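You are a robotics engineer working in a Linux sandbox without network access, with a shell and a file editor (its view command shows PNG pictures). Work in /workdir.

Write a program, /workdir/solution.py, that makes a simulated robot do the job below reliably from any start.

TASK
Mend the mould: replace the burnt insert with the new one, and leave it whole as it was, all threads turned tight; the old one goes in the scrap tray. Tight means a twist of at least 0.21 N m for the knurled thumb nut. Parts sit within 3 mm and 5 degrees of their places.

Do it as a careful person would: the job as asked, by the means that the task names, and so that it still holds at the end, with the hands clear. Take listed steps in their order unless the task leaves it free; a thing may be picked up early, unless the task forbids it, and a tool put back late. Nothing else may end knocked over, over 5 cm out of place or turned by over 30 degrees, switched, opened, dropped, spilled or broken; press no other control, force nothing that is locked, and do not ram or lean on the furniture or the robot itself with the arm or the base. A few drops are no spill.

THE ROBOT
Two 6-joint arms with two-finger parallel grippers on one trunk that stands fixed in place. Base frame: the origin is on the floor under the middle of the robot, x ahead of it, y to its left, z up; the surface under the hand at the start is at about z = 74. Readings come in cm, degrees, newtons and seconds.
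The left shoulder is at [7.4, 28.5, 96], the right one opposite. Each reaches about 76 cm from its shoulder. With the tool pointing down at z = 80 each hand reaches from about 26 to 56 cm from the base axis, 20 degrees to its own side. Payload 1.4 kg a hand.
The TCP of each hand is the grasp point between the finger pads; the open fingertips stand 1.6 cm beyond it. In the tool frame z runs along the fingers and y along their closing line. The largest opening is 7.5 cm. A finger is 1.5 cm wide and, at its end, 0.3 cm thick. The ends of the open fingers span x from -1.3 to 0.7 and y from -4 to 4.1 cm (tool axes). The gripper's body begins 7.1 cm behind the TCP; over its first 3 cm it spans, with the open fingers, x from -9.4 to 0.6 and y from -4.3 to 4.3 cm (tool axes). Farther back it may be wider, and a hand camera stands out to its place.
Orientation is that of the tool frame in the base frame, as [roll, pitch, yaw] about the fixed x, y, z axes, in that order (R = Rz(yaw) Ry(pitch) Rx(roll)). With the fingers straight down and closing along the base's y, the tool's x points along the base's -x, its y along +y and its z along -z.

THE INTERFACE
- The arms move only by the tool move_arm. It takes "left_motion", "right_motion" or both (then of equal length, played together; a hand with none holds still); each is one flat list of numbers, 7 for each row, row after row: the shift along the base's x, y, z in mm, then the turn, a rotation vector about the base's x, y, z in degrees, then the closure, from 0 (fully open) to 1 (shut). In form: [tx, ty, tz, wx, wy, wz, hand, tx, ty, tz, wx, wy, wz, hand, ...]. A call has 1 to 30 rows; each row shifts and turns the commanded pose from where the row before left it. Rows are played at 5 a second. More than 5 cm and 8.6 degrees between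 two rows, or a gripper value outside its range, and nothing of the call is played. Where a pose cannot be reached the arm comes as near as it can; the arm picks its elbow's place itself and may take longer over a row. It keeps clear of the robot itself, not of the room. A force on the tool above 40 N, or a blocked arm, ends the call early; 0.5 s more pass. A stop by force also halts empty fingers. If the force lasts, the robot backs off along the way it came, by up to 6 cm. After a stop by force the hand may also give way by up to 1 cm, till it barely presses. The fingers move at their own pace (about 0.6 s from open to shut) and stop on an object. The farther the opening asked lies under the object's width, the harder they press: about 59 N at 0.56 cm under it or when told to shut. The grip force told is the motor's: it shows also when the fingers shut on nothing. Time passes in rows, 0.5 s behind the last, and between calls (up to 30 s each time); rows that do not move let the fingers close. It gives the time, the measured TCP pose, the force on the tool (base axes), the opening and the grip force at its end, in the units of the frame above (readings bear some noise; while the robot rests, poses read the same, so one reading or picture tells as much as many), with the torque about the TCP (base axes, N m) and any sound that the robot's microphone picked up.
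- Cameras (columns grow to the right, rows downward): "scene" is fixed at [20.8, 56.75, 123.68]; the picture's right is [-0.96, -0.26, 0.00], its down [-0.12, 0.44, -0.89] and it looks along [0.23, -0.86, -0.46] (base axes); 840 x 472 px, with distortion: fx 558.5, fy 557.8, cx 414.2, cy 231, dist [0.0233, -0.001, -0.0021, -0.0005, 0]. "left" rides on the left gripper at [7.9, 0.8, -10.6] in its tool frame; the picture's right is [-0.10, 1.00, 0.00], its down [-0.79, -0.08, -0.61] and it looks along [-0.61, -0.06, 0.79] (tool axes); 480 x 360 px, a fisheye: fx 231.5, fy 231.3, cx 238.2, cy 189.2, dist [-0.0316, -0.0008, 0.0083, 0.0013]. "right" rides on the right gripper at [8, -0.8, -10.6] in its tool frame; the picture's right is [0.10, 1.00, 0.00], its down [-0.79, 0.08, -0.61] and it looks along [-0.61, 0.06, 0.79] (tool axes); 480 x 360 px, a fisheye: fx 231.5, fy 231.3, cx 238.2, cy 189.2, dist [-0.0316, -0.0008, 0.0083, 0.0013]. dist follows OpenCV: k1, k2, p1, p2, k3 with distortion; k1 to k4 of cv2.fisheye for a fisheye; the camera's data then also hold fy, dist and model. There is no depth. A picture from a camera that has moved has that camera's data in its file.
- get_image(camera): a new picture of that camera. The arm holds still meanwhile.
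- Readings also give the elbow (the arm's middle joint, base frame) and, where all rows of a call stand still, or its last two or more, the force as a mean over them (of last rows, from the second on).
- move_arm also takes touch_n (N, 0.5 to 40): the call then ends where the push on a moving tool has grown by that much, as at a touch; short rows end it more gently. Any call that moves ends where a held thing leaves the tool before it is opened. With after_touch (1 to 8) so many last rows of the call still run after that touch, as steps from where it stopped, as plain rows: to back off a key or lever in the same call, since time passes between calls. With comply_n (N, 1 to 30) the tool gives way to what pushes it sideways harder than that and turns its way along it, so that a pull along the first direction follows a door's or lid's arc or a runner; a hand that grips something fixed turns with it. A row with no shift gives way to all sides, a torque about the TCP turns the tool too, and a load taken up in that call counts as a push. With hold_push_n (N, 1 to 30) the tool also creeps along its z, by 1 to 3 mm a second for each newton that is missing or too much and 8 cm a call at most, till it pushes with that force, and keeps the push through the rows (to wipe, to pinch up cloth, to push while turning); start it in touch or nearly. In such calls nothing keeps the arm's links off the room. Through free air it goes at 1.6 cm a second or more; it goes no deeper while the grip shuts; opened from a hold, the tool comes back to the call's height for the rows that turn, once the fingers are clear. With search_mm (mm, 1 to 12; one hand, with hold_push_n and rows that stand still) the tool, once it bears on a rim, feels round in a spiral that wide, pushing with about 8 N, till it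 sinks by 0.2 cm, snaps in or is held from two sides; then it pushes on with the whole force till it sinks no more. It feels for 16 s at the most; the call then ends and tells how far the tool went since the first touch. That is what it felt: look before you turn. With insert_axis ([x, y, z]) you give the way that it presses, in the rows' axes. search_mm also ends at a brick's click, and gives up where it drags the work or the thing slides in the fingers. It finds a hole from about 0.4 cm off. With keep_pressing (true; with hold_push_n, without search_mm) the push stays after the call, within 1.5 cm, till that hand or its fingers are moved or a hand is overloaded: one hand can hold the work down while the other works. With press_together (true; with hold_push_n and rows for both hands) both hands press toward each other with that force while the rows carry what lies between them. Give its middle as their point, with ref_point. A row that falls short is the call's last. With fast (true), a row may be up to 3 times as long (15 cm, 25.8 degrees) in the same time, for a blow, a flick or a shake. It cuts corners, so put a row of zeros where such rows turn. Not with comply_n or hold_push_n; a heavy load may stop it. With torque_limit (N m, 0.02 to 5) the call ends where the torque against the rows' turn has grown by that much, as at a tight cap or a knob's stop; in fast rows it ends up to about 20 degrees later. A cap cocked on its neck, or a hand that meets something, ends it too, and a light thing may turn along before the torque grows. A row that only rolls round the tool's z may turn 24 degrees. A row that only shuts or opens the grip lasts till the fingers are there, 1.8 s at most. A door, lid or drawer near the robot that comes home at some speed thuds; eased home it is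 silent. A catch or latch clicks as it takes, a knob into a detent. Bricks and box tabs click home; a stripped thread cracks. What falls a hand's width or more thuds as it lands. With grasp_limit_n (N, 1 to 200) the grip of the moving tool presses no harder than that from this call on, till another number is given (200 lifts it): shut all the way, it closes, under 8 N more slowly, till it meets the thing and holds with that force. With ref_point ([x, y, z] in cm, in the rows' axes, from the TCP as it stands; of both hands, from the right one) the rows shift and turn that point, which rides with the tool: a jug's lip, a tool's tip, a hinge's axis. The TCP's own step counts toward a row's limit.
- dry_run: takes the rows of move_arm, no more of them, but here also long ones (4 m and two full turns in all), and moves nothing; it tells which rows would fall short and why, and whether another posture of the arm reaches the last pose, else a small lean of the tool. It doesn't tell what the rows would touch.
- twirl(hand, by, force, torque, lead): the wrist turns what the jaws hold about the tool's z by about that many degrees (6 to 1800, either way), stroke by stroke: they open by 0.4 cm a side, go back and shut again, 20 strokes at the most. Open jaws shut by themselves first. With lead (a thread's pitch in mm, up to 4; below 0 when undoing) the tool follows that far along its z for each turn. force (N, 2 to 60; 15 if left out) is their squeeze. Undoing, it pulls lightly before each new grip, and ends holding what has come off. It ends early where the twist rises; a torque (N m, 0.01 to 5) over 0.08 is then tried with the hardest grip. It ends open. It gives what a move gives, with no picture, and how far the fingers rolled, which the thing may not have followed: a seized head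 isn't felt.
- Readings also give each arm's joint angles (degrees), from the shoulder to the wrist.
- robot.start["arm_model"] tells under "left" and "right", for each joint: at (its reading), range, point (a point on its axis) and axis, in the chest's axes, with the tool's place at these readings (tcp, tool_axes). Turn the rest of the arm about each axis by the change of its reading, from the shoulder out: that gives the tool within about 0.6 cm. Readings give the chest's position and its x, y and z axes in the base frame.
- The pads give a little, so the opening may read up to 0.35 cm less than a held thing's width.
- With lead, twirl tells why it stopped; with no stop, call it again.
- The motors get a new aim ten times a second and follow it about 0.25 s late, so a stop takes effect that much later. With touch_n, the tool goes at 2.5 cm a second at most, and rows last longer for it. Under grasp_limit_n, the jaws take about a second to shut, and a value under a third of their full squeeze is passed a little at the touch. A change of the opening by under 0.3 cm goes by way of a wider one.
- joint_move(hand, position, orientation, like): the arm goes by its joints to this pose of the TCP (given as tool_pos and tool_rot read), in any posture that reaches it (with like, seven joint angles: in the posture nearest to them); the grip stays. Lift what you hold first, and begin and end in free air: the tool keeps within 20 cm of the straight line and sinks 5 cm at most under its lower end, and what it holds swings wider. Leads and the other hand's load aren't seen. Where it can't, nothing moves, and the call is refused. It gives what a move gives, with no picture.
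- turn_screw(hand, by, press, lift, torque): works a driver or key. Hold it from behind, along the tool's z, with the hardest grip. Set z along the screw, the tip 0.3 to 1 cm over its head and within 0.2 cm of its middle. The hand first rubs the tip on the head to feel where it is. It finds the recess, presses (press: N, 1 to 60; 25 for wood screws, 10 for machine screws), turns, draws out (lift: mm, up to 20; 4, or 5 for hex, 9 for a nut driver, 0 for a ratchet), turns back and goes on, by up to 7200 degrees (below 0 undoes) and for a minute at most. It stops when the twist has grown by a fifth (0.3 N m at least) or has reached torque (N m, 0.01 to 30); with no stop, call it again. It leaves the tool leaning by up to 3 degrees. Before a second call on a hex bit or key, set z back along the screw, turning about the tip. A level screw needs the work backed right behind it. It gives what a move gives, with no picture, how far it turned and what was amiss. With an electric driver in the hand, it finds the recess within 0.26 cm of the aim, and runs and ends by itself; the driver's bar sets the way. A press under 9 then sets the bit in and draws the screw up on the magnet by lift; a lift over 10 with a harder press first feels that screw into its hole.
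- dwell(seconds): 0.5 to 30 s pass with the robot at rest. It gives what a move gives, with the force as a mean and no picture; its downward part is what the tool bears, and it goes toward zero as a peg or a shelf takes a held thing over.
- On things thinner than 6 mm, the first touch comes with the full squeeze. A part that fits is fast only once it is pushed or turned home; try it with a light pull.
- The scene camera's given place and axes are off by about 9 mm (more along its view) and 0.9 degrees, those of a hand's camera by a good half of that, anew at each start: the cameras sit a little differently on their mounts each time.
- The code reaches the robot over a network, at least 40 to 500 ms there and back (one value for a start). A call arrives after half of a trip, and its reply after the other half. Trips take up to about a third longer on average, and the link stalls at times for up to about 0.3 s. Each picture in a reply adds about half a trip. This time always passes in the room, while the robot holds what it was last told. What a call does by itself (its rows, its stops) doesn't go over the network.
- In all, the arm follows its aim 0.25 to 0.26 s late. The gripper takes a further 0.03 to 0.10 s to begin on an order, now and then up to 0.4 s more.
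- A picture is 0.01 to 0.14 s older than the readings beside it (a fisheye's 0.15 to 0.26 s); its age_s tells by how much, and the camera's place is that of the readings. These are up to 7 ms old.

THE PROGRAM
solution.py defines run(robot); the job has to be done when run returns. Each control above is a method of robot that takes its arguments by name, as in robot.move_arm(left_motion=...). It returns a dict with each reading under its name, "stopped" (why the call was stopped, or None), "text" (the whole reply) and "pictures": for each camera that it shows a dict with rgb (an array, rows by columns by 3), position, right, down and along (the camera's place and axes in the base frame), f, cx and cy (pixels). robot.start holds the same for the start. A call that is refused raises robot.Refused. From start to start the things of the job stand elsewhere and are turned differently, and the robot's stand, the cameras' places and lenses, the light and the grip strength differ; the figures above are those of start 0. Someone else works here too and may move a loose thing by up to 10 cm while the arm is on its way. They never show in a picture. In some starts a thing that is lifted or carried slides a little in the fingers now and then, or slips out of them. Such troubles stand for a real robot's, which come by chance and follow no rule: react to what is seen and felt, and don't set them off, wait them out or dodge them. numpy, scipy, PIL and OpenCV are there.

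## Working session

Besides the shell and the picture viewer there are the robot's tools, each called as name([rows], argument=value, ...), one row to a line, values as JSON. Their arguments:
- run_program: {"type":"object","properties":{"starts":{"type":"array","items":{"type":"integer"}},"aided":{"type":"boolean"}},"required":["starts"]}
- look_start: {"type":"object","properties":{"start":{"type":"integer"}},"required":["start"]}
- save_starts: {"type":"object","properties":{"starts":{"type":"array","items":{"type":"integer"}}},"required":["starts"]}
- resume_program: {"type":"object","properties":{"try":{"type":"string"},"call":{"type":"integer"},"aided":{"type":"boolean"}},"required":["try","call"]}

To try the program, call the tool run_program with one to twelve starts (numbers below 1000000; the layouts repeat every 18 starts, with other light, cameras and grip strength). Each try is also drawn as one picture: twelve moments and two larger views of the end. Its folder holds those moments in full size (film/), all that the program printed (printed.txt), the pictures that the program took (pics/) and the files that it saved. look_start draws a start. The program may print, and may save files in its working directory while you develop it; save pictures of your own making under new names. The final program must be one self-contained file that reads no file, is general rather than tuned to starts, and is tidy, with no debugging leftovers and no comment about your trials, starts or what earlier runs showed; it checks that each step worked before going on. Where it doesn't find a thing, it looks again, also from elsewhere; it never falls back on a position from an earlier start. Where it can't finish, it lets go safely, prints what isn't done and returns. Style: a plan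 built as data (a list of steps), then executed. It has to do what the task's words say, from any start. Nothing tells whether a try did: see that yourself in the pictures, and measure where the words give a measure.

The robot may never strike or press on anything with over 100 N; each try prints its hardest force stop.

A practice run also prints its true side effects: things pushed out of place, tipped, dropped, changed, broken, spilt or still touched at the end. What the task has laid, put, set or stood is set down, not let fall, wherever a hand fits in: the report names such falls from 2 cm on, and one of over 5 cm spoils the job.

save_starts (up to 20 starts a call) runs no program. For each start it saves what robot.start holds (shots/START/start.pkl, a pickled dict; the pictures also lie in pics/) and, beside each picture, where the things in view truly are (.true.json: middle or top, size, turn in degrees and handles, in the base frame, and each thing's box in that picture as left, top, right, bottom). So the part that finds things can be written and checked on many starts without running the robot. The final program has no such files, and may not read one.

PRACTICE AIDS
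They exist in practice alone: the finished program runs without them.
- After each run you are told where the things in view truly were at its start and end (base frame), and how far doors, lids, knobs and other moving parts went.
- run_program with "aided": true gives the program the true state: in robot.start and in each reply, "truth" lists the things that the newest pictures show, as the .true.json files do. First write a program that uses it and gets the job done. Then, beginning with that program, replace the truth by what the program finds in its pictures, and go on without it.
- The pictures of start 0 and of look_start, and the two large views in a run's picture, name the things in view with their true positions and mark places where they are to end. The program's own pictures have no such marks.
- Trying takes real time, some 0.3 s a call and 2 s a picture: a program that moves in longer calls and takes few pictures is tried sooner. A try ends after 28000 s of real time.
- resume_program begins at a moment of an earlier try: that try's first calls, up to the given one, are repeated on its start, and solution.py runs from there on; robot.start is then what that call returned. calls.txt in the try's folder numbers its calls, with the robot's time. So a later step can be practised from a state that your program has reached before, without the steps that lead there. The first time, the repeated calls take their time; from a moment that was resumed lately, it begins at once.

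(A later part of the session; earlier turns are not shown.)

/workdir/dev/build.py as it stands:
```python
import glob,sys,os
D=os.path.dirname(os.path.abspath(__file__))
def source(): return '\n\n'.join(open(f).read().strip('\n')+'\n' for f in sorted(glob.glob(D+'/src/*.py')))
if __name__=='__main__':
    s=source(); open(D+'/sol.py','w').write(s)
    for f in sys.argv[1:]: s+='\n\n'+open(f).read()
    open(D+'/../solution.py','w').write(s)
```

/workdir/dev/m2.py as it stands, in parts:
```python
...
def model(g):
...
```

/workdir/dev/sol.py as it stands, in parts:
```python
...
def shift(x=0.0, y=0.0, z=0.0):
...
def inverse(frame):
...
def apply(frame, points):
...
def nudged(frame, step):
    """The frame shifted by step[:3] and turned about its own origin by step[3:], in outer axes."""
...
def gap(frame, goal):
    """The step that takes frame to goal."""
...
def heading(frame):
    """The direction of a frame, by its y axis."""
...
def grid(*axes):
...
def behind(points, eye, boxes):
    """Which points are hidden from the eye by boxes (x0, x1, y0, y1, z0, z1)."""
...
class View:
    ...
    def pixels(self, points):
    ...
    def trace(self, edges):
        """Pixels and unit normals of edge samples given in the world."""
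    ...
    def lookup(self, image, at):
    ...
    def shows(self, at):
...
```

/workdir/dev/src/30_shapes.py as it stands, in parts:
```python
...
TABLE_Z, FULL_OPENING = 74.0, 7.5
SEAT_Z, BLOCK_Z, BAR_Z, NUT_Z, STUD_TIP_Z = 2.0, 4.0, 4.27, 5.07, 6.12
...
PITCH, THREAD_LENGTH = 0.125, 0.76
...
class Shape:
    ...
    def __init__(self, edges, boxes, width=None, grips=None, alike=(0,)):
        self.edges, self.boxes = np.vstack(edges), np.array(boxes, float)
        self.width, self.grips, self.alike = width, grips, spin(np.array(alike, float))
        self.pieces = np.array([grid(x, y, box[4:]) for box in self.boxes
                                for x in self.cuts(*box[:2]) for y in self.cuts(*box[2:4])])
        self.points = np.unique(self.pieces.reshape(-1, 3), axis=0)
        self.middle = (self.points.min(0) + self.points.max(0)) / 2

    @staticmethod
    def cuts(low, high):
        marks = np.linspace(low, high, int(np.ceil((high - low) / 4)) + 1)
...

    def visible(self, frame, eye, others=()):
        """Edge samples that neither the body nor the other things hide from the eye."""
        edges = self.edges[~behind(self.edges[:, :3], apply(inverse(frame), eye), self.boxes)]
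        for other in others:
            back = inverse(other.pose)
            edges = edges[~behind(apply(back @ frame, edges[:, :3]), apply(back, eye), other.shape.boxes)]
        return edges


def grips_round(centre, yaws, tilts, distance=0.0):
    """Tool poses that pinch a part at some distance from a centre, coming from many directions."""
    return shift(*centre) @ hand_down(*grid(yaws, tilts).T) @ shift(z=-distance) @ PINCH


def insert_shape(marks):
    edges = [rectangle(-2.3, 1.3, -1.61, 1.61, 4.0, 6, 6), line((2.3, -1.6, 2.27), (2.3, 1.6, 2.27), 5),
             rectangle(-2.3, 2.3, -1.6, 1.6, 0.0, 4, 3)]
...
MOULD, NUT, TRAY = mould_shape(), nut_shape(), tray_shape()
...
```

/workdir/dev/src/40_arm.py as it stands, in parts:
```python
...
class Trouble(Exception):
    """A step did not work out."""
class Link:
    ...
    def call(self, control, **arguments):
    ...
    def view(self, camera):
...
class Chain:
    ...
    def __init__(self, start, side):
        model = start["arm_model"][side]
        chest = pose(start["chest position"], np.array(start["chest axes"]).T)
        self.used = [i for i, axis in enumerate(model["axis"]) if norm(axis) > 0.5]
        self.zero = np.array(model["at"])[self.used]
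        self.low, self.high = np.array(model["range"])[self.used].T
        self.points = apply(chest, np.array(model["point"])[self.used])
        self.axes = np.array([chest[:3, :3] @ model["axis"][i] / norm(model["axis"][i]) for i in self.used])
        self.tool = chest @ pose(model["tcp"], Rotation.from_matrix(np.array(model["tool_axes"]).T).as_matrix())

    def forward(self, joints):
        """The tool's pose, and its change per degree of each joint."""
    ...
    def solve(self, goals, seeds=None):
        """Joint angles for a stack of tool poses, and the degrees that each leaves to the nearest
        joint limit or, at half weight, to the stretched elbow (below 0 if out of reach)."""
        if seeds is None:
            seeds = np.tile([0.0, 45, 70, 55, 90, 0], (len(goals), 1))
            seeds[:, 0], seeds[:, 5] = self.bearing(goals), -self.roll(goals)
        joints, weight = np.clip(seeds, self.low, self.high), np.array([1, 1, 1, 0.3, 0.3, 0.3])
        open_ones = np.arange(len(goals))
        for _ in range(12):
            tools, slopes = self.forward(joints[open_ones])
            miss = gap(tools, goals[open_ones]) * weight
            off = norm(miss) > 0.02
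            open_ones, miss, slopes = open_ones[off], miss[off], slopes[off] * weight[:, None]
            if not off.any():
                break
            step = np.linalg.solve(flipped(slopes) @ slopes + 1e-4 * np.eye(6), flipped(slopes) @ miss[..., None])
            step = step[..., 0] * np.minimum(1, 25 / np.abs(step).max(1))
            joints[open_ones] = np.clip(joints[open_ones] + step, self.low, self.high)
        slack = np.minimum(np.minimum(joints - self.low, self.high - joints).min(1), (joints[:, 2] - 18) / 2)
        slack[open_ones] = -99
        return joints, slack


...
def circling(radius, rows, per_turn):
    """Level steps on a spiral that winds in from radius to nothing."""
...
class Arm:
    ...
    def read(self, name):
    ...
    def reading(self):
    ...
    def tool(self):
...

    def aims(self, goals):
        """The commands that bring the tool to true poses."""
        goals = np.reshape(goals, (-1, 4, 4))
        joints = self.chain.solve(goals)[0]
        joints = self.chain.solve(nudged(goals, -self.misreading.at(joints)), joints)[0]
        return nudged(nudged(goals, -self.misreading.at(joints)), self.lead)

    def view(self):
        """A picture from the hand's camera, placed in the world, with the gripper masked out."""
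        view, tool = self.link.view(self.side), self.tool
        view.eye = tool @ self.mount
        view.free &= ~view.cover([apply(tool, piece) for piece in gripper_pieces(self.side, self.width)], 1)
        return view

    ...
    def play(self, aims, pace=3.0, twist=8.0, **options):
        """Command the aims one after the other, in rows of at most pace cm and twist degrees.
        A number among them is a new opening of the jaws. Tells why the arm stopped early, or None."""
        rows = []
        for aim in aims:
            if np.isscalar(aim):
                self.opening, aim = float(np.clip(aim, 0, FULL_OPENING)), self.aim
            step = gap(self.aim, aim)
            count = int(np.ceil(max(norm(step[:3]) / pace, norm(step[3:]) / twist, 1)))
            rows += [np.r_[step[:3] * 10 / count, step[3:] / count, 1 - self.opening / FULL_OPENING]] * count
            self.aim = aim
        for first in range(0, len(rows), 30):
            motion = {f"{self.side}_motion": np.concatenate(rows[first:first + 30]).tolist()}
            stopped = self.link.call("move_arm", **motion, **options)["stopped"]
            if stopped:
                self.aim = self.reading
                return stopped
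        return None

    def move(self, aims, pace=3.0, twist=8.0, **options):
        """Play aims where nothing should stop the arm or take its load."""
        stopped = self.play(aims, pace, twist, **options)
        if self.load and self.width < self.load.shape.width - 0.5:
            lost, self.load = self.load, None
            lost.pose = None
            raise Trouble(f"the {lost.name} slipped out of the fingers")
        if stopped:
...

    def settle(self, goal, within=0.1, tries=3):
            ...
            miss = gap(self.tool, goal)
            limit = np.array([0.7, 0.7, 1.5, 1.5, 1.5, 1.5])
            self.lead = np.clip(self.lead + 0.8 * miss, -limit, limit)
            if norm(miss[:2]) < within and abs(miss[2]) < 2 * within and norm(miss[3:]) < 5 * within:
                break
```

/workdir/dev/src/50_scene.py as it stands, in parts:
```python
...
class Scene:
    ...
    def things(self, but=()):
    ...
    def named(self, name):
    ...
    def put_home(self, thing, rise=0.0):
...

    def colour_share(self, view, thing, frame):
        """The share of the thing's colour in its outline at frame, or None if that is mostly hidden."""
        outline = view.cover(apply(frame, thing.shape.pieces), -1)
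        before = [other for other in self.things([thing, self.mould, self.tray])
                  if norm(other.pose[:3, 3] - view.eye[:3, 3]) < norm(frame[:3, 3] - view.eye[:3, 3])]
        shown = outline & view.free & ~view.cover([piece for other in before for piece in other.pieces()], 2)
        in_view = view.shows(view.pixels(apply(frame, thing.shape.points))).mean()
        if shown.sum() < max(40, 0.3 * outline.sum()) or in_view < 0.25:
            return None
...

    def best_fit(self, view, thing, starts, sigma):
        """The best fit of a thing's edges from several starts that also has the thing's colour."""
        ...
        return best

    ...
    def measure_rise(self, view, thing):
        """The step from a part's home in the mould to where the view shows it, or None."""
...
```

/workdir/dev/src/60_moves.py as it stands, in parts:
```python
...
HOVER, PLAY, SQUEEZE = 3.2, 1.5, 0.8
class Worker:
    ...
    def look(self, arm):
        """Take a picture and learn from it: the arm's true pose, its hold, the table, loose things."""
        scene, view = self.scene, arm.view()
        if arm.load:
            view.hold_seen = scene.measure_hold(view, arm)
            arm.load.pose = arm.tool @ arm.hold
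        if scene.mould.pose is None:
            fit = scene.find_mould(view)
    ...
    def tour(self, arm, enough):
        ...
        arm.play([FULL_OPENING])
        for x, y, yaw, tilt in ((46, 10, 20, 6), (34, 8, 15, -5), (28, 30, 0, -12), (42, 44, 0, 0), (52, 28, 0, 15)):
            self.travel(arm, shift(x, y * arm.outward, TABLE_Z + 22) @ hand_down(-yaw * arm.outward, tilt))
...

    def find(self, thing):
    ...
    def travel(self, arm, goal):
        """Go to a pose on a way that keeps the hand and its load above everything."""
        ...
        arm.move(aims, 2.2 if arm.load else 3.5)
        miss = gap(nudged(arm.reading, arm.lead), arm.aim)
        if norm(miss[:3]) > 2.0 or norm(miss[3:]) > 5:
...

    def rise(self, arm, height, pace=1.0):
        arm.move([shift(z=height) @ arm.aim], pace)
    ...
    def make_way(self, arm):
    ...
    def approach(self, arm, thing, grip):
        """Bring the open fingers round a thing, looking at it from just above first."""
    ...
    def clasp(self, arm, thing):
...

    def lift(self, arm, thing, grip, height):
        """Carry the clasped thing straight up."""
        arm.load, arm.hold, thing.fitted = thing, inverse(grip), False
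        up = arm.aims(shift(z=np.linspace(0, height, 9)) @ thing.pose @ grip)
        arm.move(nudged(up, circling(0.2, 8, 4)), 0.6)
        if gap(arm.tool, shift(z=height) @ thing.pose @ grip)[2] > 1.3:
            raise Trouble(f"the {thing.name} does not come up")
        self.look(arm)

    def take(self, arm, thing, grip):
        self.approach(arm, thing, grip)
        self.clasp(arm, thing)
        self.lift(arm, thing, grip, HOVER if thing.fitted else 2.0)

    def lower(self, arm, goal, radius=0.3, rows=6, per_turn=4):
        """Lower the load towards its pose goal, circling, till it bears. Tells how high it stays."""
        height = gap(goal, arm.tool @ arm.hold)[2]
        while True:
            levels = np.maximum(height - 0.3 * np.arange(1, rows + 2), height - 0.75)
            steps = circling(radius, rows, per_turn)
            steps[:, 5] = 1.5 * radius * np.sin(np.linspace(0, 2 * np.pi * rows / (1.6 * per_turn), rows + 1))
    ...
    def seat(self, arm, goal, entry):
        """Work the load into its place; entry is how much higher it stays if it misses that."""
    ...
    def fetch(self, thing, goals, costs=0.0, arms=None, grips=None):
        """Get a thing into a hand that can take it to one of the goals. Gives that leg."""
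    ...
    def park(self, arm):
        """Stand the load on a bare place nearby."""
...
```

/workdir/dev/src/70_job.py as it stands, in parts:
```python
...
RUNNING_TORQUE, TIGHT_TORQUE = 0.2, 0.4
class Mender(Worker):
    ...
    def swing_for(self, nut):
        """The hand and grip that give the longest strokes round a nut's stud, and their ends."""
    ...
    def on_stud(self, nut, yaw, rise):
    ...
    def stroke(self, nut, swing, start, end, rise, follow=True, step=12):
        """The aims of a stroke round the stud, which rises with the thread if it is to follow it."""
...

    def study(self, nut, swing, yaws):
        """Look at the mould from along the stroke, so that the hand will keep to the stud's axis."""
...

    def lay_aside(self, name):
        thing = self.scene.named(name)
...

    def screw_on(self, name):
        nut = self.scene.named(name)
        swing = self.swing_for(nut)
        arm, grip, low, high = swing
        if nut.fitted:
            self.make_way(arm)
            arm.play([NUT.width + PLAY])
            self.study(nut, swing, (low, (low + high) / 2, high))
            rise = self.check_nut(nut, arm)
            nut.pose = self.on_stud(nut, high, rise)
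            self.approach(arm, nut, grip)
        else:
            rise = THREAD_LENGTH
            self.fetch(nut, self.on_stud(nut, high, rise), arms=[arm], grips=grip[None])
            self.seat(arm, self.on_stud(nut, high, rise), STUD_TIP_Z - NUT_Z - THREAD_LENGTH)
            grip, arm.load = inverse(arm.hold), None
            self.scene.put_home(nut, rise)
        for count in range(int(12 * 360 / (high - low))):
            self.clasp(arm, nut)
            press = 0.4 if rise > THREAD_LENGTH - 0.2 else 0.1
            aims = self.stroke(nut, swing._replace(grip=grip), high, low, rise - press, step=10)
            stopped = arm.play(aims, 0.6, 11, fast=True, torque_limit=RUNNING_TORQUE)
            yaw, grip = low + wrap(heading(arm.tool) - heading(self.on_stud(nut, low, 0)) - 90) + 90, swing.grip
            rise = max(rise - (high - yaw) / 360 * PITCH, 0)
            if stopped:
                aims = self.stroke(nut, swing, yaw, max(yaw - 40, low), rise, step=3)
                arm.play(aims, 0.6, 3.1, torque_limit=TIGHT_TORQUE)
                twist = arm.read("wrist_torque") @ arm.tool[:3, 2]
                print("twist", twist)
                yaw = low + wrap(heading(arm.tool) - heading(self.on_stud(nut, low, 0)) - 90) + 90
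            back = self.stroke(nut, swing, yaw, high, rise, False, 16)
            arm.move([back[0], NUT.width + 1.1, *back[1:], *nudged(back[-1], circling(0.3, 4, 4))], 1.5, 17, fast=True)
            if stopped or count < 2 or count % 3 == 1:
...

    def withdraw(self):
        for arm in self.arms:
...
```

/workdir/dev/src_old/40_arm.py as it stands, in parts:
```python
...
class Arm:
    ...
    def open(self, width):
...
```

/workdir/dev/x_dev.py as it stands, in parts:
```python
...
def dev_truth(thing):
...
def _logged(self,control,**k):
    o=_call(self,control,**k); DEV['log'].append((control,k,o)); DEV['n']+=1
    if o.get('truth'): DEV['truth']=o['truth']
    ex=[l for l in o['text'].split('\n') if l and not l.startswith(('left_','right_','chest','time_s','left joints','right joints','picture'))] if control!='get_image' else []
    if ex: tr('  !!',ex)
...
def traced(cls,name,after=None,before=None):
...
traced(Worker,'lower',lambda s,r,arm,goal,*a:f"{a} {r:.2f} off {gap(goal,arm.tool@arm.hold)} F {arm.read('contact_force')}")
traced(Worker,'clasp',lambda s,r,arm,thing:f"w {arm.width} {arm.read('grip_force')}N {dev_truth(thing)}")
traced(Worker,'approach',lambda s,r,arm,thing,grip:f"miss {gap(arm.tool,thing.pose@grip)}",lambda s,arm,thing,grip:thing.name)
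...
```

```bash
cd /workdir/dev; cp -r src /tmp/src_bak1; cat > /tmp/ed.py <<'E'
import sys
def rep(f,a,b,n=1):
    p='/workdir/dev/'+f; s=open(p).read()
    assert s.count(a)>=1,(f,a[:60],'missing')
    assert n==0 or s.count(a)==n,(f,a[:60],s.count(a))
    open(p,'w').write(s.replace(a,b))
def between(f,a,b,new):
    p='/workdir/dev/'+f; s=open(p).read()
    i=s.index(a); j=s.index(b,i+1) if b else len(s)
    open(p,'w').write(s[:i]+new+s[j:])
E
cp /tmp/ed.py ed.py; cat > /tmp/e1.py <<'E'
from ed import *
# shapes
rep('src/30_shapes.py',"""        self.middle = (self.points.min(0) + self.points.max(0)) / 2
""","""        self.middle = (self.points.min(0) + self.points.max(0)) / 2
        inside = grid(*[(0.15, 0.5, 0.85)] * 3)
        self.filling = np.vstack([piece[0] + inside * (piece[-1] - piece[0]) for piece in self.pieces])
""")
between('src/30_shapes.py',"    def visible(self","def grips_round",'''    def visible(self, frame, eye, others=()):
        """Edge samples that neither the body nor the other things hide from the eye."""
        edges = self.edges[~behind(self.edges[:, :3], apply(inverse(frame), eye), self.boxes)]
        return edges[~hidden(apply(frame, edges[:, :3]), eye, others)]


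def hidden(points, eye, things):
    """Which points of the world the things hide from the eye."""
    result = np.zeros(len(points), bool)
    for thing in things:
        back = inverse(thing.pose)
        result |= behind(apply(back, points), apply(back, eye), thing.shape.boxes)
    return result


''')
# arm
rep('src/40_arm.py','''        self.low, self.high = np.array(model["range"])[self.used].T
''','''        self.low, self.high = (np.array(model["range"])[self.used] + (2.5, -2.5)).T
''')
rep('src/40_arm.py',"np.minimum(joints - self.low, self.high - joints).min(1), (joints[:, 2] - 18) / 2)","np.minimum(joints - self.low, self.high - joints).min(1) + 2.5, (joints[:, 2] - 18) / 2)")
between('src/40_arm.py',"    def aims(self","    def view(self):",'''    def aims(self, goals):
        """The commands that bring the tool to true poses, or as near as the joints allow."""
        goals = np.reshape(goals, (-1, 4, 4))
        joints = self.chain.solve(goals)[0]
        joints = self.chain.solve(nudged(goals, -self.misreading.at(joints)), joints)[0]
        readings = nudged(goals, -self.misreading.at(joints))
        joints, slack = self.chain.solve(readings, joints)
        return nudged(np.where(slack[:, None, None] > -99, readings, self.chain.forward(joints)[0]), self.lead)

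''')
rep('src/40_arm.py','''            stopped = self.link.call("move_arm", **motion, **options)["stopped"]
            if stopped:
                self.aim = self.reading
                return stopped
        return None
''','''            reply = self.link.call("move_arm", **motion, **options)
            if reply["stopped"] or "out of reach" in reply["text"]:
                self.aim, self.lead = self.reading, np.zeros(6)
                return reply["stopped"] or "could not reach its goal"
        return None
''')
rep('src/40_arm.py',"            lost.pose = None\n","            lost.pose, lost.fitted = None, False\n")
rep('src/40_arm.py',"""            limit = np.array([0.7, 0.7, 1.5, 1.5, 1.5, 1.5])
            self.lead = np.clip(self.lead + 0.8 * miss, -limit, limit)
""","""            self.lead = np.clip(self.lead + 0.8 * miss, -2, 2)
""")
# scene
between('src/50_scene.py',"    def colour_share","    def best_fit",'''    def colour_share(self, view, thing, frame):
        """The share of the thing's colour in its outline at frame, or None if that is mostly hidden."""
        points = apply(frame, thing.shape.filling)
        at = view.pixels(points)
        shown = view.shows(at) & ~hidden(points, view.eye[:3, 3], self.things([thing]))
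        return view.lookup(view.colours[thing.colour], at[shown]).mean() if shown.mean() > 0.2 else None

''')
# moves
rep('src/60_moves.py',"((46, 10, 20, 6), (34","((44, 12, 20, 8), (34")
between('src/60_moves.py',"        miss = gap(nudged(arm.reading, arm.lead), arm.aim)","    def rise(","\n")
between('src/60_moves.py',"    def lift(self","    def lower(",'''    def lift(self, arm, thing, grip, height):
        """Draw the clasped thing straight up. False, and back down, if it stays where it is."""
        arm.load, arm.hold, level = thing, inverse(grip), arm.reading[2, 3]
        up = arm.aims(shift(z=np.linspace(0, height, 7)) @ thing.pose @ grip)
        arm.move([*nudged(up, circling(0.15, 6, 4)), *nudged(up[-1], circling(0.25, 4, 4))], 0.8)
        if arm.reading[2, 3] - level < 0.4 * height:
            arm.move(up[:1], 0.8)
            arm.load = None
            return False
        thing.fitted = False
        self.look(arm)
        return True

    def take(self, arm, thing, grip):
        self.approach(arm, thing, grip)
        self.clasp(arm, thing)
        if not self.lift(arm, thing, grip, 3.6 if thing.fitted else 2.6):
            raise Trouble(f"the {thing.name} does not come up")

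''')
rep('src/60_moves.py',"""                    if arm.load:
                        self.park(arm)
                    elif arm.tool[2, 3] < TABLE_Z + 12:
""","""                    if arm.load and not arm.load.fitted:
                        self.park(arm)
                    elif arm.tool[2, 3] < TABLE_Z + 12:
                        arm.load = None
""")
# job
between('src/70_job.py',"    def study(self","    def lay_aside",'''    def yaw_on_stud(self, nut, swing):
        middle = (swing.low + swing.high) / 2
        return middle + heading(inverse(self.on_stud(nut, middle, 0)) @ swing.arm.tool @ inverse(swing.grip))

    def study(self, nut, swing, yaws):
        """Look at the mould from along the stroke, so that the hand will keep to the stud's axis.
        Gives the views."""
        views = []
        for yaw in yaws:
            self.travel(swing.arm, self.on_stud(nut, yaw, HOVER + THREAD_LENGTH) @ swing.grip)
            views.append(self.look(swing.arm))
        return views

    def check_nut(self, nut, views):
        """How high the nut stands on its stud. Three views that miss it mean that it is gone."""
        steps = [step for step in (self.scene.measure_rise(view, nut) for view in views) if step is not None]
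        if not steps:
            if len(views) > 2:
                nut.pose, nut.fitted = None, False
            raise Trouble(f"the {nut.name} is not seen on its stud")
        rise = np.median(steps, 0)[2]
        self.scene.put_home(nut, rise)
        return rise

    def reach_for(self, nut, swing, start, end):
        """Bring the fingers round a nut on its stud, at the start of a stroke. Gives its rise."""
        self.make_way(swing.arm)
        swing.arm.move([NUT.width + PLAY])
        rise = self.check_nut(nut, self.study(nut, swing, (end, (start + end) / 2, start)))
        nut.pose = self.on_stud(nut, start, rise)
        self.approach(swing.arm, nut, swing.grip)
        return rise

    def swing_back(self, nut, swing, start, end, rise):
        back = self.stroke(nut, swing, start, end, rise, False, 16)
        swing.arm.move([back[0], NUT.width + 1.1, *back[1:], *nudged(back[-1], circling(0.3, 4, 4))], 1.5, 17, fast=True)

    def unscrew(self, name):
        nut = self.scene.named(name)
        if not nut.fitted:
            return self.find(nut)
        swing = self.swing_for(nut)
        arm, grip, low, high = swing
        rise = self.reach_for(nut, swing, low, high)
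        for count in range(int(12 * 360 / (high - low))):
            self.clasp(arm, nut)
            arm.move(self.stroke(nut, swing, low, high, rise + 0.1, step=15), 1.0, 16, fast=True)
            rise = min(rise + (high - low) / 360 * PITCH, THREAD_LENGTH)
            nut.pose = self.on_stud(nut, high, rise)
            if rise > THREAD_LENGTH - 0.16 and self.lift(arm, nut, grip, 2.4):
                return self.park(arm)
            self.swing_back(nut, swing, high, low, rise)
            if count % 3 == 2:
                rise = max(rise, self.check_nut(nut, [self.look(arm)]))
        raise Trouble(f"the {nut.name} does not come off")

''')
between('src/70_job.py',"    def screw_on(self","    def withdraw",'''    def screw_on(self, name):
        nut = self.scene.named(name)
        swing = self.swing_for(nut)
        arm, grip, low, high = swing
        if nut.fitted:
            rise = self.reach_for(nut, swing, high, low)
        else:
            rise = THREAD_LENGTH
            self.fetch(nut, self.on_stud(nut, high, rise), arms=[arm], grips=grip[None])
            self.study(nut, swing, (low, (low + high) / 2))
            self.seat(arm, self.on_stud(nut, high, rise), STUD_TIP_Z - NUT_Z - THREAD_LENGTH)
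            grip, arm.load = inverse(arm.hold), None
            self.scene.put_home(nut, rise)
        for count in range(int(12 * 360 / (high - low))):
            self.clasp(arm, nut)
            press = 0.4 if rise > THREAD_LENGTH - 0.2 else 0.1
            aims = self.stroke(nut, swing._replace(grip=grip), high, low, rise - press, step=10)
            stopped = arm.play(aims, 0.8, 11, fast=True, torque_limit=RUNNING_TORQUE)
            yaw, grip = self.yaw_on_stud(nut, swing), swing.grip
            rise = max(rise - (high - yaw) / 360 * PITCH, 0)
            if stopped:
                aims = self.stroke(nut, swing, yaw, max(yaw - 40, low), rise, step=3)
                arm.play(aims, 0.8, 3.1, torque_limit=TIGHT_TORQUE)
                twist, yaw = arm.read("wrist_torque") @ arm.tool[:3, 2], self.yaw_on_stud(nut, swing)
            self.swing_back(nut, swing, yaw, high, rise)
            if stopped or count < 2 or count % 3 == 1:
                rise = self.check_nut(nut, [self.look(arm)])
            if stopped and rise < 0.15 and abs(twist) > 0.33:
                return self.rise(arm, HOVER)
        raise Trouble(f"the {nut.name} does not get tight")

''')
# dev
rep('x_dev.py',"DEV['log'].append((control,k,o))","DEV['log'].append((control,k,{a:b for a,b in o.items() if a!='pictures'}))")
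rep('x_dev.py',"and not l.startswith(('left_',","and not l.startswith(('stops so far','left_',")
rep('x_dev.py',"traced(Worker,'clasp'","traced(Worker,'lift',lambda s,r,arm,thing,*a:f\"{r} {dev_truth(thing)}\")\ntraced(Worker,'clasp'")
E
PYTHONPATH=. python3 /tmp/e1.py && python3 - <<'E'
import pickle
st=pickle.load(open('/workdir/shots/0/start.pkl','rb'))
print(st['arm_model']['left']['range'])
E
python3 t2.py "[0,3,7]" && python3 t3.py "[0,3,7,15]"
```

```text
[[-148.0, 173.0], [-88.0, 118.0], [0.0, 0.0], [2.0, 175.0], [-88.0, 88.0], [2.0, 178.0], [-118.0, 118.0]]
0 right +0.1/2.0(3.9s) +0.2/0.3(0.1s) +0.4/0.4(0.1s) +0.1/0.2(0.1s) +0.1/0.2(0.1s) +0.1/0.3(0.1s) +0.1/0.4(0.1s) +0.3/0.2(0.1s)
0 left +0.3/2.5(0.1s) +0.2/0.3(0.1s) +0.2/0.3(0.1s) +0.2/0.2(0.1s) +0.5/0.6(0.1s)
  off [-0.14  0.2   0.  ] 0.1 burnt insert (array([ 0.  , -0.01,  0.  ]), 0) new insert (array([ 0.05, -0.01, -0.04]), 0) scrap tray (array([-0.17,  0.02, -0.1 ]), -1) 
3 right +0.0/2.8(1.8s) +0.3/0.1(0.1s) +0.1/0.2(0.1s) +0.1/0.1(0.1s) +0.1/0.3(0.1s) +0.2/0.3(0.1s) +0.3/0.5(0.1s) -0.0/0.0(0.1s)
3 left +1.2/5.5(1.2s) +1.0/2.1(0.9s) +0.5/0.9(0.1s) +0.7/1.1(0.1s) +1.1/2.2(1.0s)
  off [-0.05  0.06  0.  ] -0.1 burnt insert (array([0., 0., 0.]), 0) new insert (array([ 0.02,  0.05, -0.04]), 0) scrap tray (array([ 0.04,  0.15, -0.12]), 1) 
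7 right +0.1/0.5(2.3s) +0.4/0.9(0.1s) +0.4/0.5(0.1s) +0.2/0.2(0.1s) +0.2/0.5(0.1s) +0.2/0.2(0.1s) +0.2/0.3(0.2s) +0.2/0.4(0.1s)
7 left +1.1/6.0(1.3s) +0.2/0.4(0.1s) +0.1/0.1(0.1s) +0.2/0.3(0.1s) +0.6/0.2(0.1s)
  off [0.06 0.04 0.  ] -2.6 burnt insert (array([0.  , 0.14, 0.  ]), -3) new insert (array([ 0.52,  0.67, -0.04]), -3) scrap tray (array([ 1.4 ,  0.63, -0.14]), 87) 
0 r t10 200(50,-40) y55 t10 | r t10 200(32,-6) y57 t10 | clamp r 5 (48,-17) y90 t8>(30,-28) y90 t8 | burnt r 2 (44,-17) y-0 t8>(38,7) y18 t8 | new i r 3 (40,-40) y-55 t8>(40,-40) y-120 t8 | new i r 0 (40,-41) y60 t8>(44,-17) y-0 t8 10s
3 r t10 200(54,-40) y40 t10 | r t30 140(47,6) y24 t30 | clamp r 4 (52,-17) y90 t8>(38,-18) y90 t8 | burnt r 9 (49,-17) y-0 t8>(39,4) y30 t8 | burnt l 5 (39,3) y30 t26>(59,12) y-26 t26 | new i r 0 (45,-38) y44 t8>(49,-17) y-0 t8 13s
7 r t10 200(48,-24) y90 t10 | l t10 170(50,20) y-5 t10 | clamp r 7 (48,-2) y90 t14>(32,-14) y90 t14 | burnt l 1 (44,-2) y-0 t8>(39,28) y-27 t8 | new i r 7 (33,8) y165 t2>(44,-2) y-0 t2 3s
15 r t10 200(48,-34) y32 t10 | l t10 145(38,10) y15 t10 | clamp r 4 (48,-12) y90 t8>(32,-12) y90 t8 | burnt r 8 (44,-12) y-0 t8>(32,7) y90 t8 | burnt l 0 (32,8) y-90 t8>(49,17) y-80 t8 | new i r 10 (60,-19) y42 t20>(43,-12) y-0 t20 13s
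```

```bash
cd /workdir/dev; python3 build.py x_dev.py
```

```text
(no output)
```

run_program(starts=[0,3,7,15], aided=true)

```text
start 0: the program ran to its end; ended at 1046 s after 517 calls; force stops 0; side effects: none; picture: runs/010_start0/film.png
truly, at the start (base frame, cm): insert middle [44.4, -9.5, 78.0], turned -90.0 degrees; insert middle [39.8, -40.1, 76.0], turned 35.0 degrees; insert middle [44.4, -24.5, 78.0], turned -90.0 degrees; insert middle [50.6, -9.5, 78.0], turned 90.0 degrees; insert middle [50.6, -17.0, 78.0], turned 90.0 degrees; insert middle [50.6, -24.5, 78.0], turned 90.0 degrees; clamp bar middle [47.5, -17.0, 80.3], turned -90.0 degrees; knurled thumb nut middle [47.5, -4.2, 80.1], turned -90.0 degrees; knurled thumb nut middle [47.5, -29.8, 80.1], turned -90.0 degrees; burnt insert middle [44.4, -17.0, 78.0], turned -90.0 degrees; mould scrap top [39.9, 7.4, 74.4], turned -72.0 degrees; jaw pad middle [25.5, 8.0, 75.7], turned -87.0 degrees; scrap tray middle [39.9, 7.4, 75.5], turned -72.0 degrees
truly, at the end (base frame, cm): insert middle [44.4, -9.5, 78.0], turned -90.0 degrees; insert middle [44.4, -17.0, 78.0], turned -90.0 degrees; insert middle [50.6, -9.5, 78.0], turned 90.0 degrees; insert middle [50.6, -17.0, 78.0], turned 90.0 degrees; insert middle [50.6, -24.5, 78.0], turned 90.0 degrees; clamp bar middle [47.5, -17.1, 80.3], turned -90.0 degrees; knurled thumb nut middle [32.2, -6.2, 75.0], turned 82.0 degrees; knurled thumb nut middle [47.7, -38.2, 75.0], turned -71.0 degrees; burnt insert middle [39.3, 6.7, 76.4], turned 48.0 degrees; mould scrap top [39.9, 7.4, 74.4], turned -72.0 degrees; jaw pad middle [25.5, 8.0, 75.7], turned -87.0 degrees; scrap tray middle [39.9, 7.4, 75.5], turned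 -72.0 degrees; jaw pad middle [44.5, 63.5, 75.7], turned -90.0 degrees; gripper jaw middle [54.0, 63.5, 78.6], turned -90.0 degrees
Trying to screw the left nut tight: the left nut does not go into its place.
While getting clear: something is in the way under the left nut.
While getting clear: something is in the way under the left nut.
While getting clear: something is in the way under the left nut.
Trying to screw the left nut tight: the left nut has been moved.
While getting clear: the place for the left nut is taken.
While getting clear: something is in the way under the left nut.
While getting clear: something is in the way under the left nut.
Trying to screw the left nut tight: the left nut has been moved.
While getting clear: something is in the way under the left nut.
While getting clear: something is in the way under the left nut.
While getting clear: something is in the way under the left nut.
Trying to screw the left nut tight: the left nut has been moved.
While getting clear: something is in the way under the left nut.
While getting clear: something is in the way under the left nut.
While getting clear: something is in the way under the left nut.
Trying to screw the left nut tight: the left nut has been moved.
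Trying to screw the left nut tight: the left nut does not go into its place.
FAILED at screw the left nut tight

start 3: the program ran to its end; ended at 1179 s after 508 calls; force stops 0; side effects: none; picture: runs/010_start3/film.png
truly, at the start (base frame, cm): insert middle [49.4, -9.5, 78.0], turned -90.0 degrees; insert middle [45.7, -37.7, 76.0], turned -46.0 degrees; insert middle [49.4, -24.5, 78.0], turned -90.0 degrees; insert middle [55.6, -9.5, 78.0], turned 90.0 degrees; insert middle [55.6, -17.0, 78.0], turned 90.0 degrees; insert middle [55.6, -24.5, 78.0], turned 90.0 degrees; clamp bar middle [52.5, -17.0, 80.3], turned -90.0 degrees; knurled thumb nut middle [52.5, -4.2, 80.1], turned -90.0 degrees; knurled thumb nut middle [52.5, -29.8, 80.1], turned -90.0 degrees; burnt insert middle [49.4, -17.0, 78.0], turned -90.0 degrees; mould scrap top [60.6, 10.9, 74.4], turned -86.0 degrees; jaw pad middle [30.5, 8.0, 75.7], turned -87.0 degrees; scrap tray middle [60.6, 10.9, 75.5], turned -86.0 degrees
truly, at the end (base frame, cm): insert middle [49.4, -9.5, 78.0], turned -90.0 degrees; insert middle [49.4, -17.0, 78.0], turned -91.0 degrees; insert middle [49.4, -24.5, 78.0], turned -90.0 degrees; insert middle [55.6, -9.5, 78.0], turned 90.0 degrees; insert middle [55.6, -17.0, 78.0], turned 90.0 degrees; insert middle [55.6, -24.5, 78.0], turned 90.0 degrees; clamp bar middle [52.5, -16.9, 80.3], turned -90.0 degrees; knurled thumb nut middle [52.5, -4.2, 80.1], turned -65.0 degrees; knurled thumb nut middle [53.9, -39.7, 75.0], turned -68.0 degrees; burnt insert middle [61.0, 11.0, 76.4], turned 80.0 degrees; mould scrap top [60.6, 10.9, 74.4], turned -86.0 degrees; jaw pad middle [30.5, 8.0, 75.7], turned -87.0 degrees;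 lock pin middle [39.0, 63.1, 75.6], turned -90.0 degrees; jaw pad middle [49.5, 63.5, 75.7], turned -90.0 degrees
Trying to screw the left nut tight: the fingers did not close on the left nut.
Trying to screw the left nut tight: the left nut is not seen on its stud.
Trying to screw the left nut tight: the fingers did not close on the left nut.
Trying to screw the left nut tight: the left nut is not seen on its stud.
Trying to screw the left nut tight: the left nut is not seen on its stud.
Trying to screw the left nut tight: the left nut is not seen on its stud.
FAILED at screw the left nut tight

start 7: the program ran to its end; ended at 538 s after 263 calls; force stops 0; side effects: none; picture: runs/010_start7/film.png
truly, at the start (base frame, cm): insert middle [44.4, 5.5, 78.0], turned -90.0 degrees; insert middle [32.6, 7.8, 76.0], turned 75.0 degrees; insert middle [44.4, -9.5, 78.0], turned -90.0 degrees; insert middle [50.6, 5.5, 78.0], turned 90.0 degrees; insert middle [50.6, -2.0, 78.0], turned 90.0 degrees; insert middle [50.6, -9.5, 78.0], turned 90.0 degrees; clamp bar middle [47.5, -2.0, 80.3], turned -90.0 degrees; knurled thumb nut middle [47.5, 10.8, 80.1], turned -90.0 degrees; knurled thumb nut middle [47.5, -14.8, 80.1], turned -90.0 degrees; burnt insert middle [44.4, -2.0, 78.0], turned -90.0 degrees; mould scrap top [39.4, 27.9, 74.4], turned -117.0 degrees; jaw pad middle [25.5, 23.0, 75.7], turned -87.0 degrees; scrap tray middle [39.4, 27.9, 75.5], turned -117.0 degrees
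truly, at the end (base frame, cm): insert middle [44.4, 5.6, 78.0], turned -90.0 degrees; insert middle [32.6, 7.8, 76.0], turned 75.0 degrees; insert middle [44.4, -9.5, 78.0], turned -90.0 degrees; insert middle [50.6, 5.5, 78.0], turned 90.0 degrees; insert middle [50.6, -2.0, 78.0], turned 90.0 degrees; insert middle [50.6, -9.5, 78.0], turned 90.0 degrees; clamp bar middle [32.1, -15.1, 76.0], turned -90.0 degrees; knurled thumb nut middle [48.6, 19.7, 75.0], turned 50.0 degrees; knurled thumb nut middle [48.5, -24.2, 75.0], turned -73.0 degrees; burnt insert middle [37.4, 28.3, 76.4], turned 21.0 degrees; mould scrap top [39.3, 27.9, 74.4], turned -117.0 degrees; scrap tray middle [39.3, 27.9, 75.5], turned -117.0 degrees; jaw pad middle [25.5, 23.0, 75.7], turned -87.0 degrees; black-tipped post strap middle [45.3, -55.5, 75.9], turned 0.0 degrees; pasted negative plate middle [45.3, -63.5, 81.6], turned 0.0 degrees; pasted negative plate middle [45.3, -67.1, 81.6], turned 0.0 degrees
uld not reach its goal.
While getting clear: the left arm could not reach its goal.
While getting clear: the left arm could not reach its goal.
Trying to put the burnt insert in the scrap tray: the left arm could not reach its goal.
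While getting clear: the left arm could not reach its goal.
While getting clear: the left arm could not reach its goal.
While getting clear: the left arm could not reach its goal.
Trying to put the burnt insert in the scrap tray: the left arm could not reach its goal.
While getting clear: the left arm could not reach its goal.
While getting clear: the left arm could not reach its goal.
While getting clear: the left arm could not reach its goal.
Trying to put the burnt insert in the scrap tray: the left arm could not reach its goal.
While getting clear: the left arm could not reach its goal.
While getting clear: the left arm could not reach its goal.
While getting clear: the left arm could not reach its goal.
FAILED at put the burnt insert in the scrap tray
Trying to take the hands away: the left arm could not reach its goal.
While getting clear: the left arm could not reach its goal.
While getting clear: the left arm could not reach its goal.
While getting clear: the left arm could not reach its goal.
Trying to take the hands away: the left arm could not reach its goal.
While getting clear: the left arm could not reach its goal.
While getting clear: the left arm could not reach its goal.
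While getting clear: the left arm could not reach its goal.
Trying to take the hands away: the left arm could not reach its goal.
While getting clear: the left arm could not reach its goal.
While getting clear: the left arm could not reach its goal.
While getting clear: the left arm could not reach its goal.
Trying to take the hands away: the left arm could not reach its goal.
While getting clear: the left arm could not reach its goal.
While getting clear: the left arm could not reach its goal.
While getting clear: the left arm could not reach its goal.
Trying to take the hands away: the left arm could not reach its goal.
While getting clear: the left arm could not reach its goal.
While getting clear: the left arm could not reach its goal.
While getting clear: the left arm could not reach its goal.
Trying to take the hands away: the left arm could not reach its goal.
While getting clear: the left arm could not reach its goal.
While getting clear: the left arm could not reach its goal.
While getting clear: the left arm could not reach its goal.

start 15: the program ran to its end; ended at 1024 s after 472 calls; force stops 0; side effects: mould nut0 on the floor; picture: runs/010_start15/film.png
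truly, at the start (base frame, cm): insert middle [44.4, -4.5, 78.0], turned -90.0 degrees; insert middle [61.0, -17.7, 76.0], turned -48.0 degrees; insert middle [44.4, -19.5, 78.0], turned -90.0 degrees; insert middle [50.6, -4.5, 78.0], turned 90.0 degrees; insert middle [50.6, -12.0, 78.0], turned 90.0 degrees; insert middle [50.6, -19.5, 78.0], turned 90.0 degrees; clamp bar middle [47.5, -12.0, 80.3], turned -90.0 degrees; knurled thumb nut middle [47.5, 0.8, 80.1], turned -90.0 degrees; knurled thumb nut middle [47.5, -24.8, 80.1], turned -90.0 degrees; burnt insert middle [44.4, -12.0, 78.0], turned -90.0 degrees; mould scrap top [49.4, 16.8, 74.4], turned -65.0 degrees; jaw pad middle [25.5, 13.0, 75.7], turned -87.0 degrees; scrap tray middle [49.4, 16.8, 75.5], turned -65.0 degrees
truly, at the end (base frame, cm): insert middle [44.4, -4.5, 78.0], turned -90.0 degrees; insert middle [44.4, -12.0, 78.0], turned -90.0 degrees; insert middle [44.4, -19.5, 78.0], turned -90.0 degrees; insert middle [50.6, -4.5, 78.0], turned 90.0 degrees; insert middle [50.6, -11.9, 78.0], turned 90.0 degrees; insert middle [50.6, -19.5, 78.0], turned 90.0 degrees; clamp bar middle [47.5, -12.1, 80.3], turned -90.0 degrees; knurled thumb nut middle [48.0, -34.6, 75.0], turned -74.0 degrees; burnt insert middle [48.8, 17.4, 76.4], turned -125.0 degrees; mould scrap top [49.4, 16.8, 74.4], turned -65.0 degrees; jaw pad middle [25.5, 13.0, 75.7], turned -87.0 degrees; scrap tray middle [49.4, 16.8, 75.5], turned -65.0 degrees; lock pin middle [34.0, 68.1, 75.6], turned -90.0 degrees; black-tipped post strap middle [45.3, -65.5, 75.9], turned 0.0 degrees; jaw pad middle [44.5, 68.5, 75.7], turned -90.0 degrees
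Trying to take off the left nut: there is no room for the left nut.
While getting clear: there is no room for the left nut.
While getting clear: there is no room for the left nut.
While getting clear: there is no room for the left nut.
Trying to fit the new insert: the new insert does not come up.
Trying to fit the new insert: the new insert does not go into its place.
Trying to screw the left nut tight: no hand can move the left nut from where it is.
Trying to screw the left nut tight: no hand can move the left nut from where it is.
Trying to screw the left nut tight: no hand can move the left nut from where it is.
Trying to screw the left nut tight: no hand can move the left nut from where it is.
Trying to screw the left nut tight: no hand can move the left nut from where it is.
Trying to screw the left nut tight: no hand can move the left nut from where it is.
FAILED at screw the left nut tight
```

```bash
cd /workdir/runs; cat > /workdir/dev/tv.sh <<'E'
#!/bin/bash
# tv.sh RUN FROMCALL TOCALL [width]: compact trace
awk -v a=$2 -v b=$3 '{c=substr($2,2)+0; if(c>=a&&c<=b)print}' /workdir/runs/$1/trace.txt | sed -E 's/ +/ /g; s/\[ /[/g; s/ \]/]/g; s/(^|[ [-])0\./\1./g; s/ [0-9.]+s$//; s/\[(left nut|right nut|new insert|burnt insert|clamp bar|scrap tray) true/[T/; s/^ ?[0-9.]+ //' | cut -c1-${4:-200}
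E
chmod +x /workdir/dev/tv.sh; grep -h STEP 010_start0/trace.txt; /workdir/dev/tv.sh 010_start0 165 290 | grep -v "look [rl] .*\]$"
```

```text
   0.0 c0 STEP 0 find the mould, the new insert and the tray
  50.6 c37 STEP 1 take off the right nut
 215.4 c106 STEP 2 take off the left nut
 366.2 c169 STEP 3 lift off the clamp bar
 398.3 c187 STEP 4 put the burnt insert in the scrap tray
 432.6 c206 STEP 5 fit the new insert
 546.4 c258 STEP 6 put the clamp bar back
 616.5 c294 STEP 7 screw the left nut tight
c167 lower -> (0.1, 3) -.17 off [.21 -.08 -.17 .55 .53 .07] F [-.2 -.3 3.7]
c169 locate -> True left nut:0.89/54 [T [32.5, -6.4, 75.0] yaw -50.0 tilt 0 est-true [.03 .12 .02] lean .3]
c169 STEP 3 lift off the clamp bar
c169 route -> clamp bar right cost 5.2 direct True from [47.46 -17.15 82.04] yaw 90 tilt 8 to [30. -28.27 77.77] yaw 90 tilt 8
c169 approach clamp bar
c175 settle -> miss [-.12 .05 -.08 -.24 .43 .36] lead [.1 .35 .5 -.51 -.57 -.03]
c177 approach -> miss [. -.1 -.1 .17 -.09 -.27]
c178 clasp -> w 1.19 46.1N [T [47.5, -17.0, 80.3] yaw -90.0 tilt 0 est-true [. . -.03] lean .0]
c180 lift -> True [T [47.1, -17.2, 82.5] yaw -90.0 tilt 2 est-true [.02 .08 -.06] lean 1.9]
c180 set_down clamp bar [30. -28. 74.] yaw 0 tilt -0
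c185 lower -> (0.1, 3) -.02 off [-.17 -.02 -.02 -.13 .6 .29] F [-.4 -.2 4.]
c187 locate -> True clamp bar:0.93/85 [T [29.8, -28.1, 76.0] yaw -90.0 tilt 0 est-true [. .06 -.02] lean .0]
c187 STEP 4 put the burnt insert in the scrap tray
c187 route -> burnt insert right cost 1.0 direct True from [43.48 -16.91 80.01] yaw 0 tilt 8 to [40.21 6.89 78.31] yaw 138 tilt 8
c187 approach burnt insert
c192 settle -> miss [-.08 -. -.14 .15 .43 .11] lead [-.05 .34 .33 -.27 .2 -.1]
c194 approach -> miss [.12 .05 .05 .1 .19 -.11]
c195 clasp -> w 3.18 59.1N [T [44.4, -17.1, 78.0] yaw -90.0 tilt 0 est-true [. .1 .] lean .0]
c197 lift -> True [T [43.9, -17.2, 80.4] yaw -90.0 tilt 2 est-true [.15 -.02 -.06] lean 1.3]
c200 locate -> True scrap tray:0.89/54 [T [39.9, 7.4, 75.5] yaw -72.0 tilt 0 est-true [-.38 .14 -.31] lean 1.1]
c200 set_down burnt insert [39.27 7.61 74.09] yaw 138 tilt -1
c204 lower -> (0.1, 3) .26 off [-.41 -.57 .26 -1.05 1.1 .21] F [-.7 .6 2.6]
c206 locate -> True burnt insert:0.97/36 [T [39.3, 6.7, 76.4] yaw 48.0 tilt 0 est-true [-.11 .12 .09] lean .4]
c206 STEP 5 fit the new insert
c206 route -> new insert right cost 3.4 direct False from [39.96 -40.02 78.01] yaw -54 tilt 8 to [39.99 -42.01 78.01] yaw -120 tilt 8
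c206 approach new insert
c209 locate -> True new insert:0.86/56 [T [39.8, -40.1, 76.0] yaw 35.0 tilt 0 est-true [-.01 -.07 -.07] lean .2]
c211 settle -> miss [.04 .09 -.1 -.05 .12 .04] lead [.13 .41 .44 -.37 .28 -.1]
c212 locate -> True new insert:0.88/56 [T [39.8, -40.1, 76.0] yaw 35.0 tilt 0 est-true [.02 -.08 -.05] lean .2]
c213 settle -> miss [-. -.02 -.04 .05 -.08 .1] lead [.13 .39 .4 -.33 .21 -.02]
c214 locate -> True new insert:0.89/58 [T [39.8, -40.1, 76.0] yaw 35.0 tilt 0 est-true [.02 -.06 -.04] lean .2]
c215 approach -> miss [-.03 .12 -.1 .21 .15 -.15]
c216 clasp -> w 3.18 48.0N [T [39.8, -40.1, 76.0] yaw 35.0 tilt 0 est-true [.02 -.06 -.04] lean .2]
c218 lift -> True [T [39.3, -39.9, 77.6] yaw 35.0 tilt 1 est-true [.12 -.12 -.05] lean 1.0]
c218 set_down new insert [40. -42. 74.] yaw 60 tilt -0
c223 lower -> (0.1, 3) -.07 off [-.42 -.04 -.07 -.86 1.36 .32] F [-.3 -.6 6.1]
c225 locate -> True new insert:0.95/61 [T [39.4, -41.9, 76.0] yaw -30.0 tilt 0 est-true [-.03 -.09 .04] lean .8]
c225 route -> new insert right cost .1 direct True from [39.11 -42.68 78.06] yaw 60 tilt 7 to [43.48 -16.91 80.01] yaw 0 tilt 8
c225 approach new insert
c228 locate -> True new insert:0.95/54 [T [39.4, -41.9, 76.0] yaw -30.0 tilt 0 est-true [.15 .17 -.09] lean .3]
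c230 settle -> miss [.07 . .09 .09 -.34 -.06] lead [.14 .52 .46 -.23 -.41 .02]
c231 locate -> True new insert:0.91/59 [T [39.4, -41.9, 76.0] yaw -30.0 tilt 0 est-true [.13 . .] lean .6]
c233 settle -> miss [.04 -.02 .09 -.13 .11 -.16] lead [.08 .52 .4 -.4 -.16 -.22]
c234 locate -> True new insert:0.93/51 [T [39.4, -41.9, 76.0] yaw -30.0 tilt 0 est-true [.12 .06 -.03] lean .1]
c236 settle -> miss [-.02 -.05 -.12 -.11 .15 .18] lead [.07 .36 .38 -.7 -.3 .08]
c237 locate -> True new insert:0.96/54 [T [39.4, -41.9, 76.0] yaw -30.0 tilt 0 est-true [.12 .06 -.06] lean .4]
c238 approach -> miss [-.02 .14 -.09 .29 .05 -.26]
c239 clasp -> w 3.18 48.0N [T [39.4, -41.9, 76.0] yaw -30.0 tilt 0 est-true [.12 .06 -.06] lean .4]
c241 lift -> True [T [38.9, -41.7, 77.5] yaw -30.0 tilt 2 est-true [.07 -. .1] lean 1.7]
c241 seat new insert
c246 settle -> miss [.12 .07 .22 .18 -.36 .11] lead [.48 .62 1.33 .13 -1.01 -.1]
c249 settle -> miss [.01 .03 -.06 -.06 -.01 .13] lead [.55 .59 1.3 .19 -1.03 -.11]
c255 lower -> (0.3, 6, 4) -.02 off [.2 .04 -.02 .2 -.66 -.08] F [1.5 1.3 -2.1]
c258 measure_rise -> [.02 .02 .07 -.46 -.06 -.14] new insert:1.00/49 [T [44.5, -17.0, 78.0] yaw -90.0 tilt 0 est-true [-.01 .04 .08] lean .1]
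c258 STEP 6 put the clamp bar back
c258 route -> clamp bar right cost .0 direct True from [29.86 -28.33 77.75] yaw 91 tilt 8 to [47.46 -17.15 82.04] yaw 90 tilt 8
c258 approach clamp bar
c261 locate -> True clamp bar:0.84/86 [T [29.8, -28.1, 76.0] yaw -90.0 tilt 0 est-true [.01 .04 -.04] lean .3]
c264 settle -> miss [-.04 -.02 -.09 .1 .03 .09] lead [.06 .39 .43 -.31 -.53 -.06]
c265 locate -> True clamp bar:0.91/86 [T [29.8, -28.1, 76.0] yaw -90.0 tilt 0 est-true [.01 .05 -.05] lean .1]
c266 approach -> miss [.1 -.01 .03 .01 .01 -.29]
c267 clasp -> w 1.19 47.9N [T [29.7, -28.1, 76.0] yaw -90.0 tilt 0 est-true [.11 .05 -.05] lean .1]
c269 lift -> True [T [29.3, -28.1, 78.1] yaw -90.0 tilt 1 est-true [.06 .06 -.04] lean .9]
c269 seat clamp bar
c274 settle -> miss [.25 .09 .23 .24 -.64 .11] lead [.62 .47 1.56 -.14 -2. .13]
c277 settle -> miss [.01 .03 .12 -.11 -.25 .18] lead [.7 .45 1.74 -.15 -2. .]
c281 settle -> miss [-.13 .1 -.19 -.2 -.19 .17] lead [.6 .46 1.62 -.21 -2. -.12]
c285 settle -> miss [-.17 -.11 -.17 -.01 -.09 .1] lead [.67 .37 1.58 -.05 -2. -.14]
```

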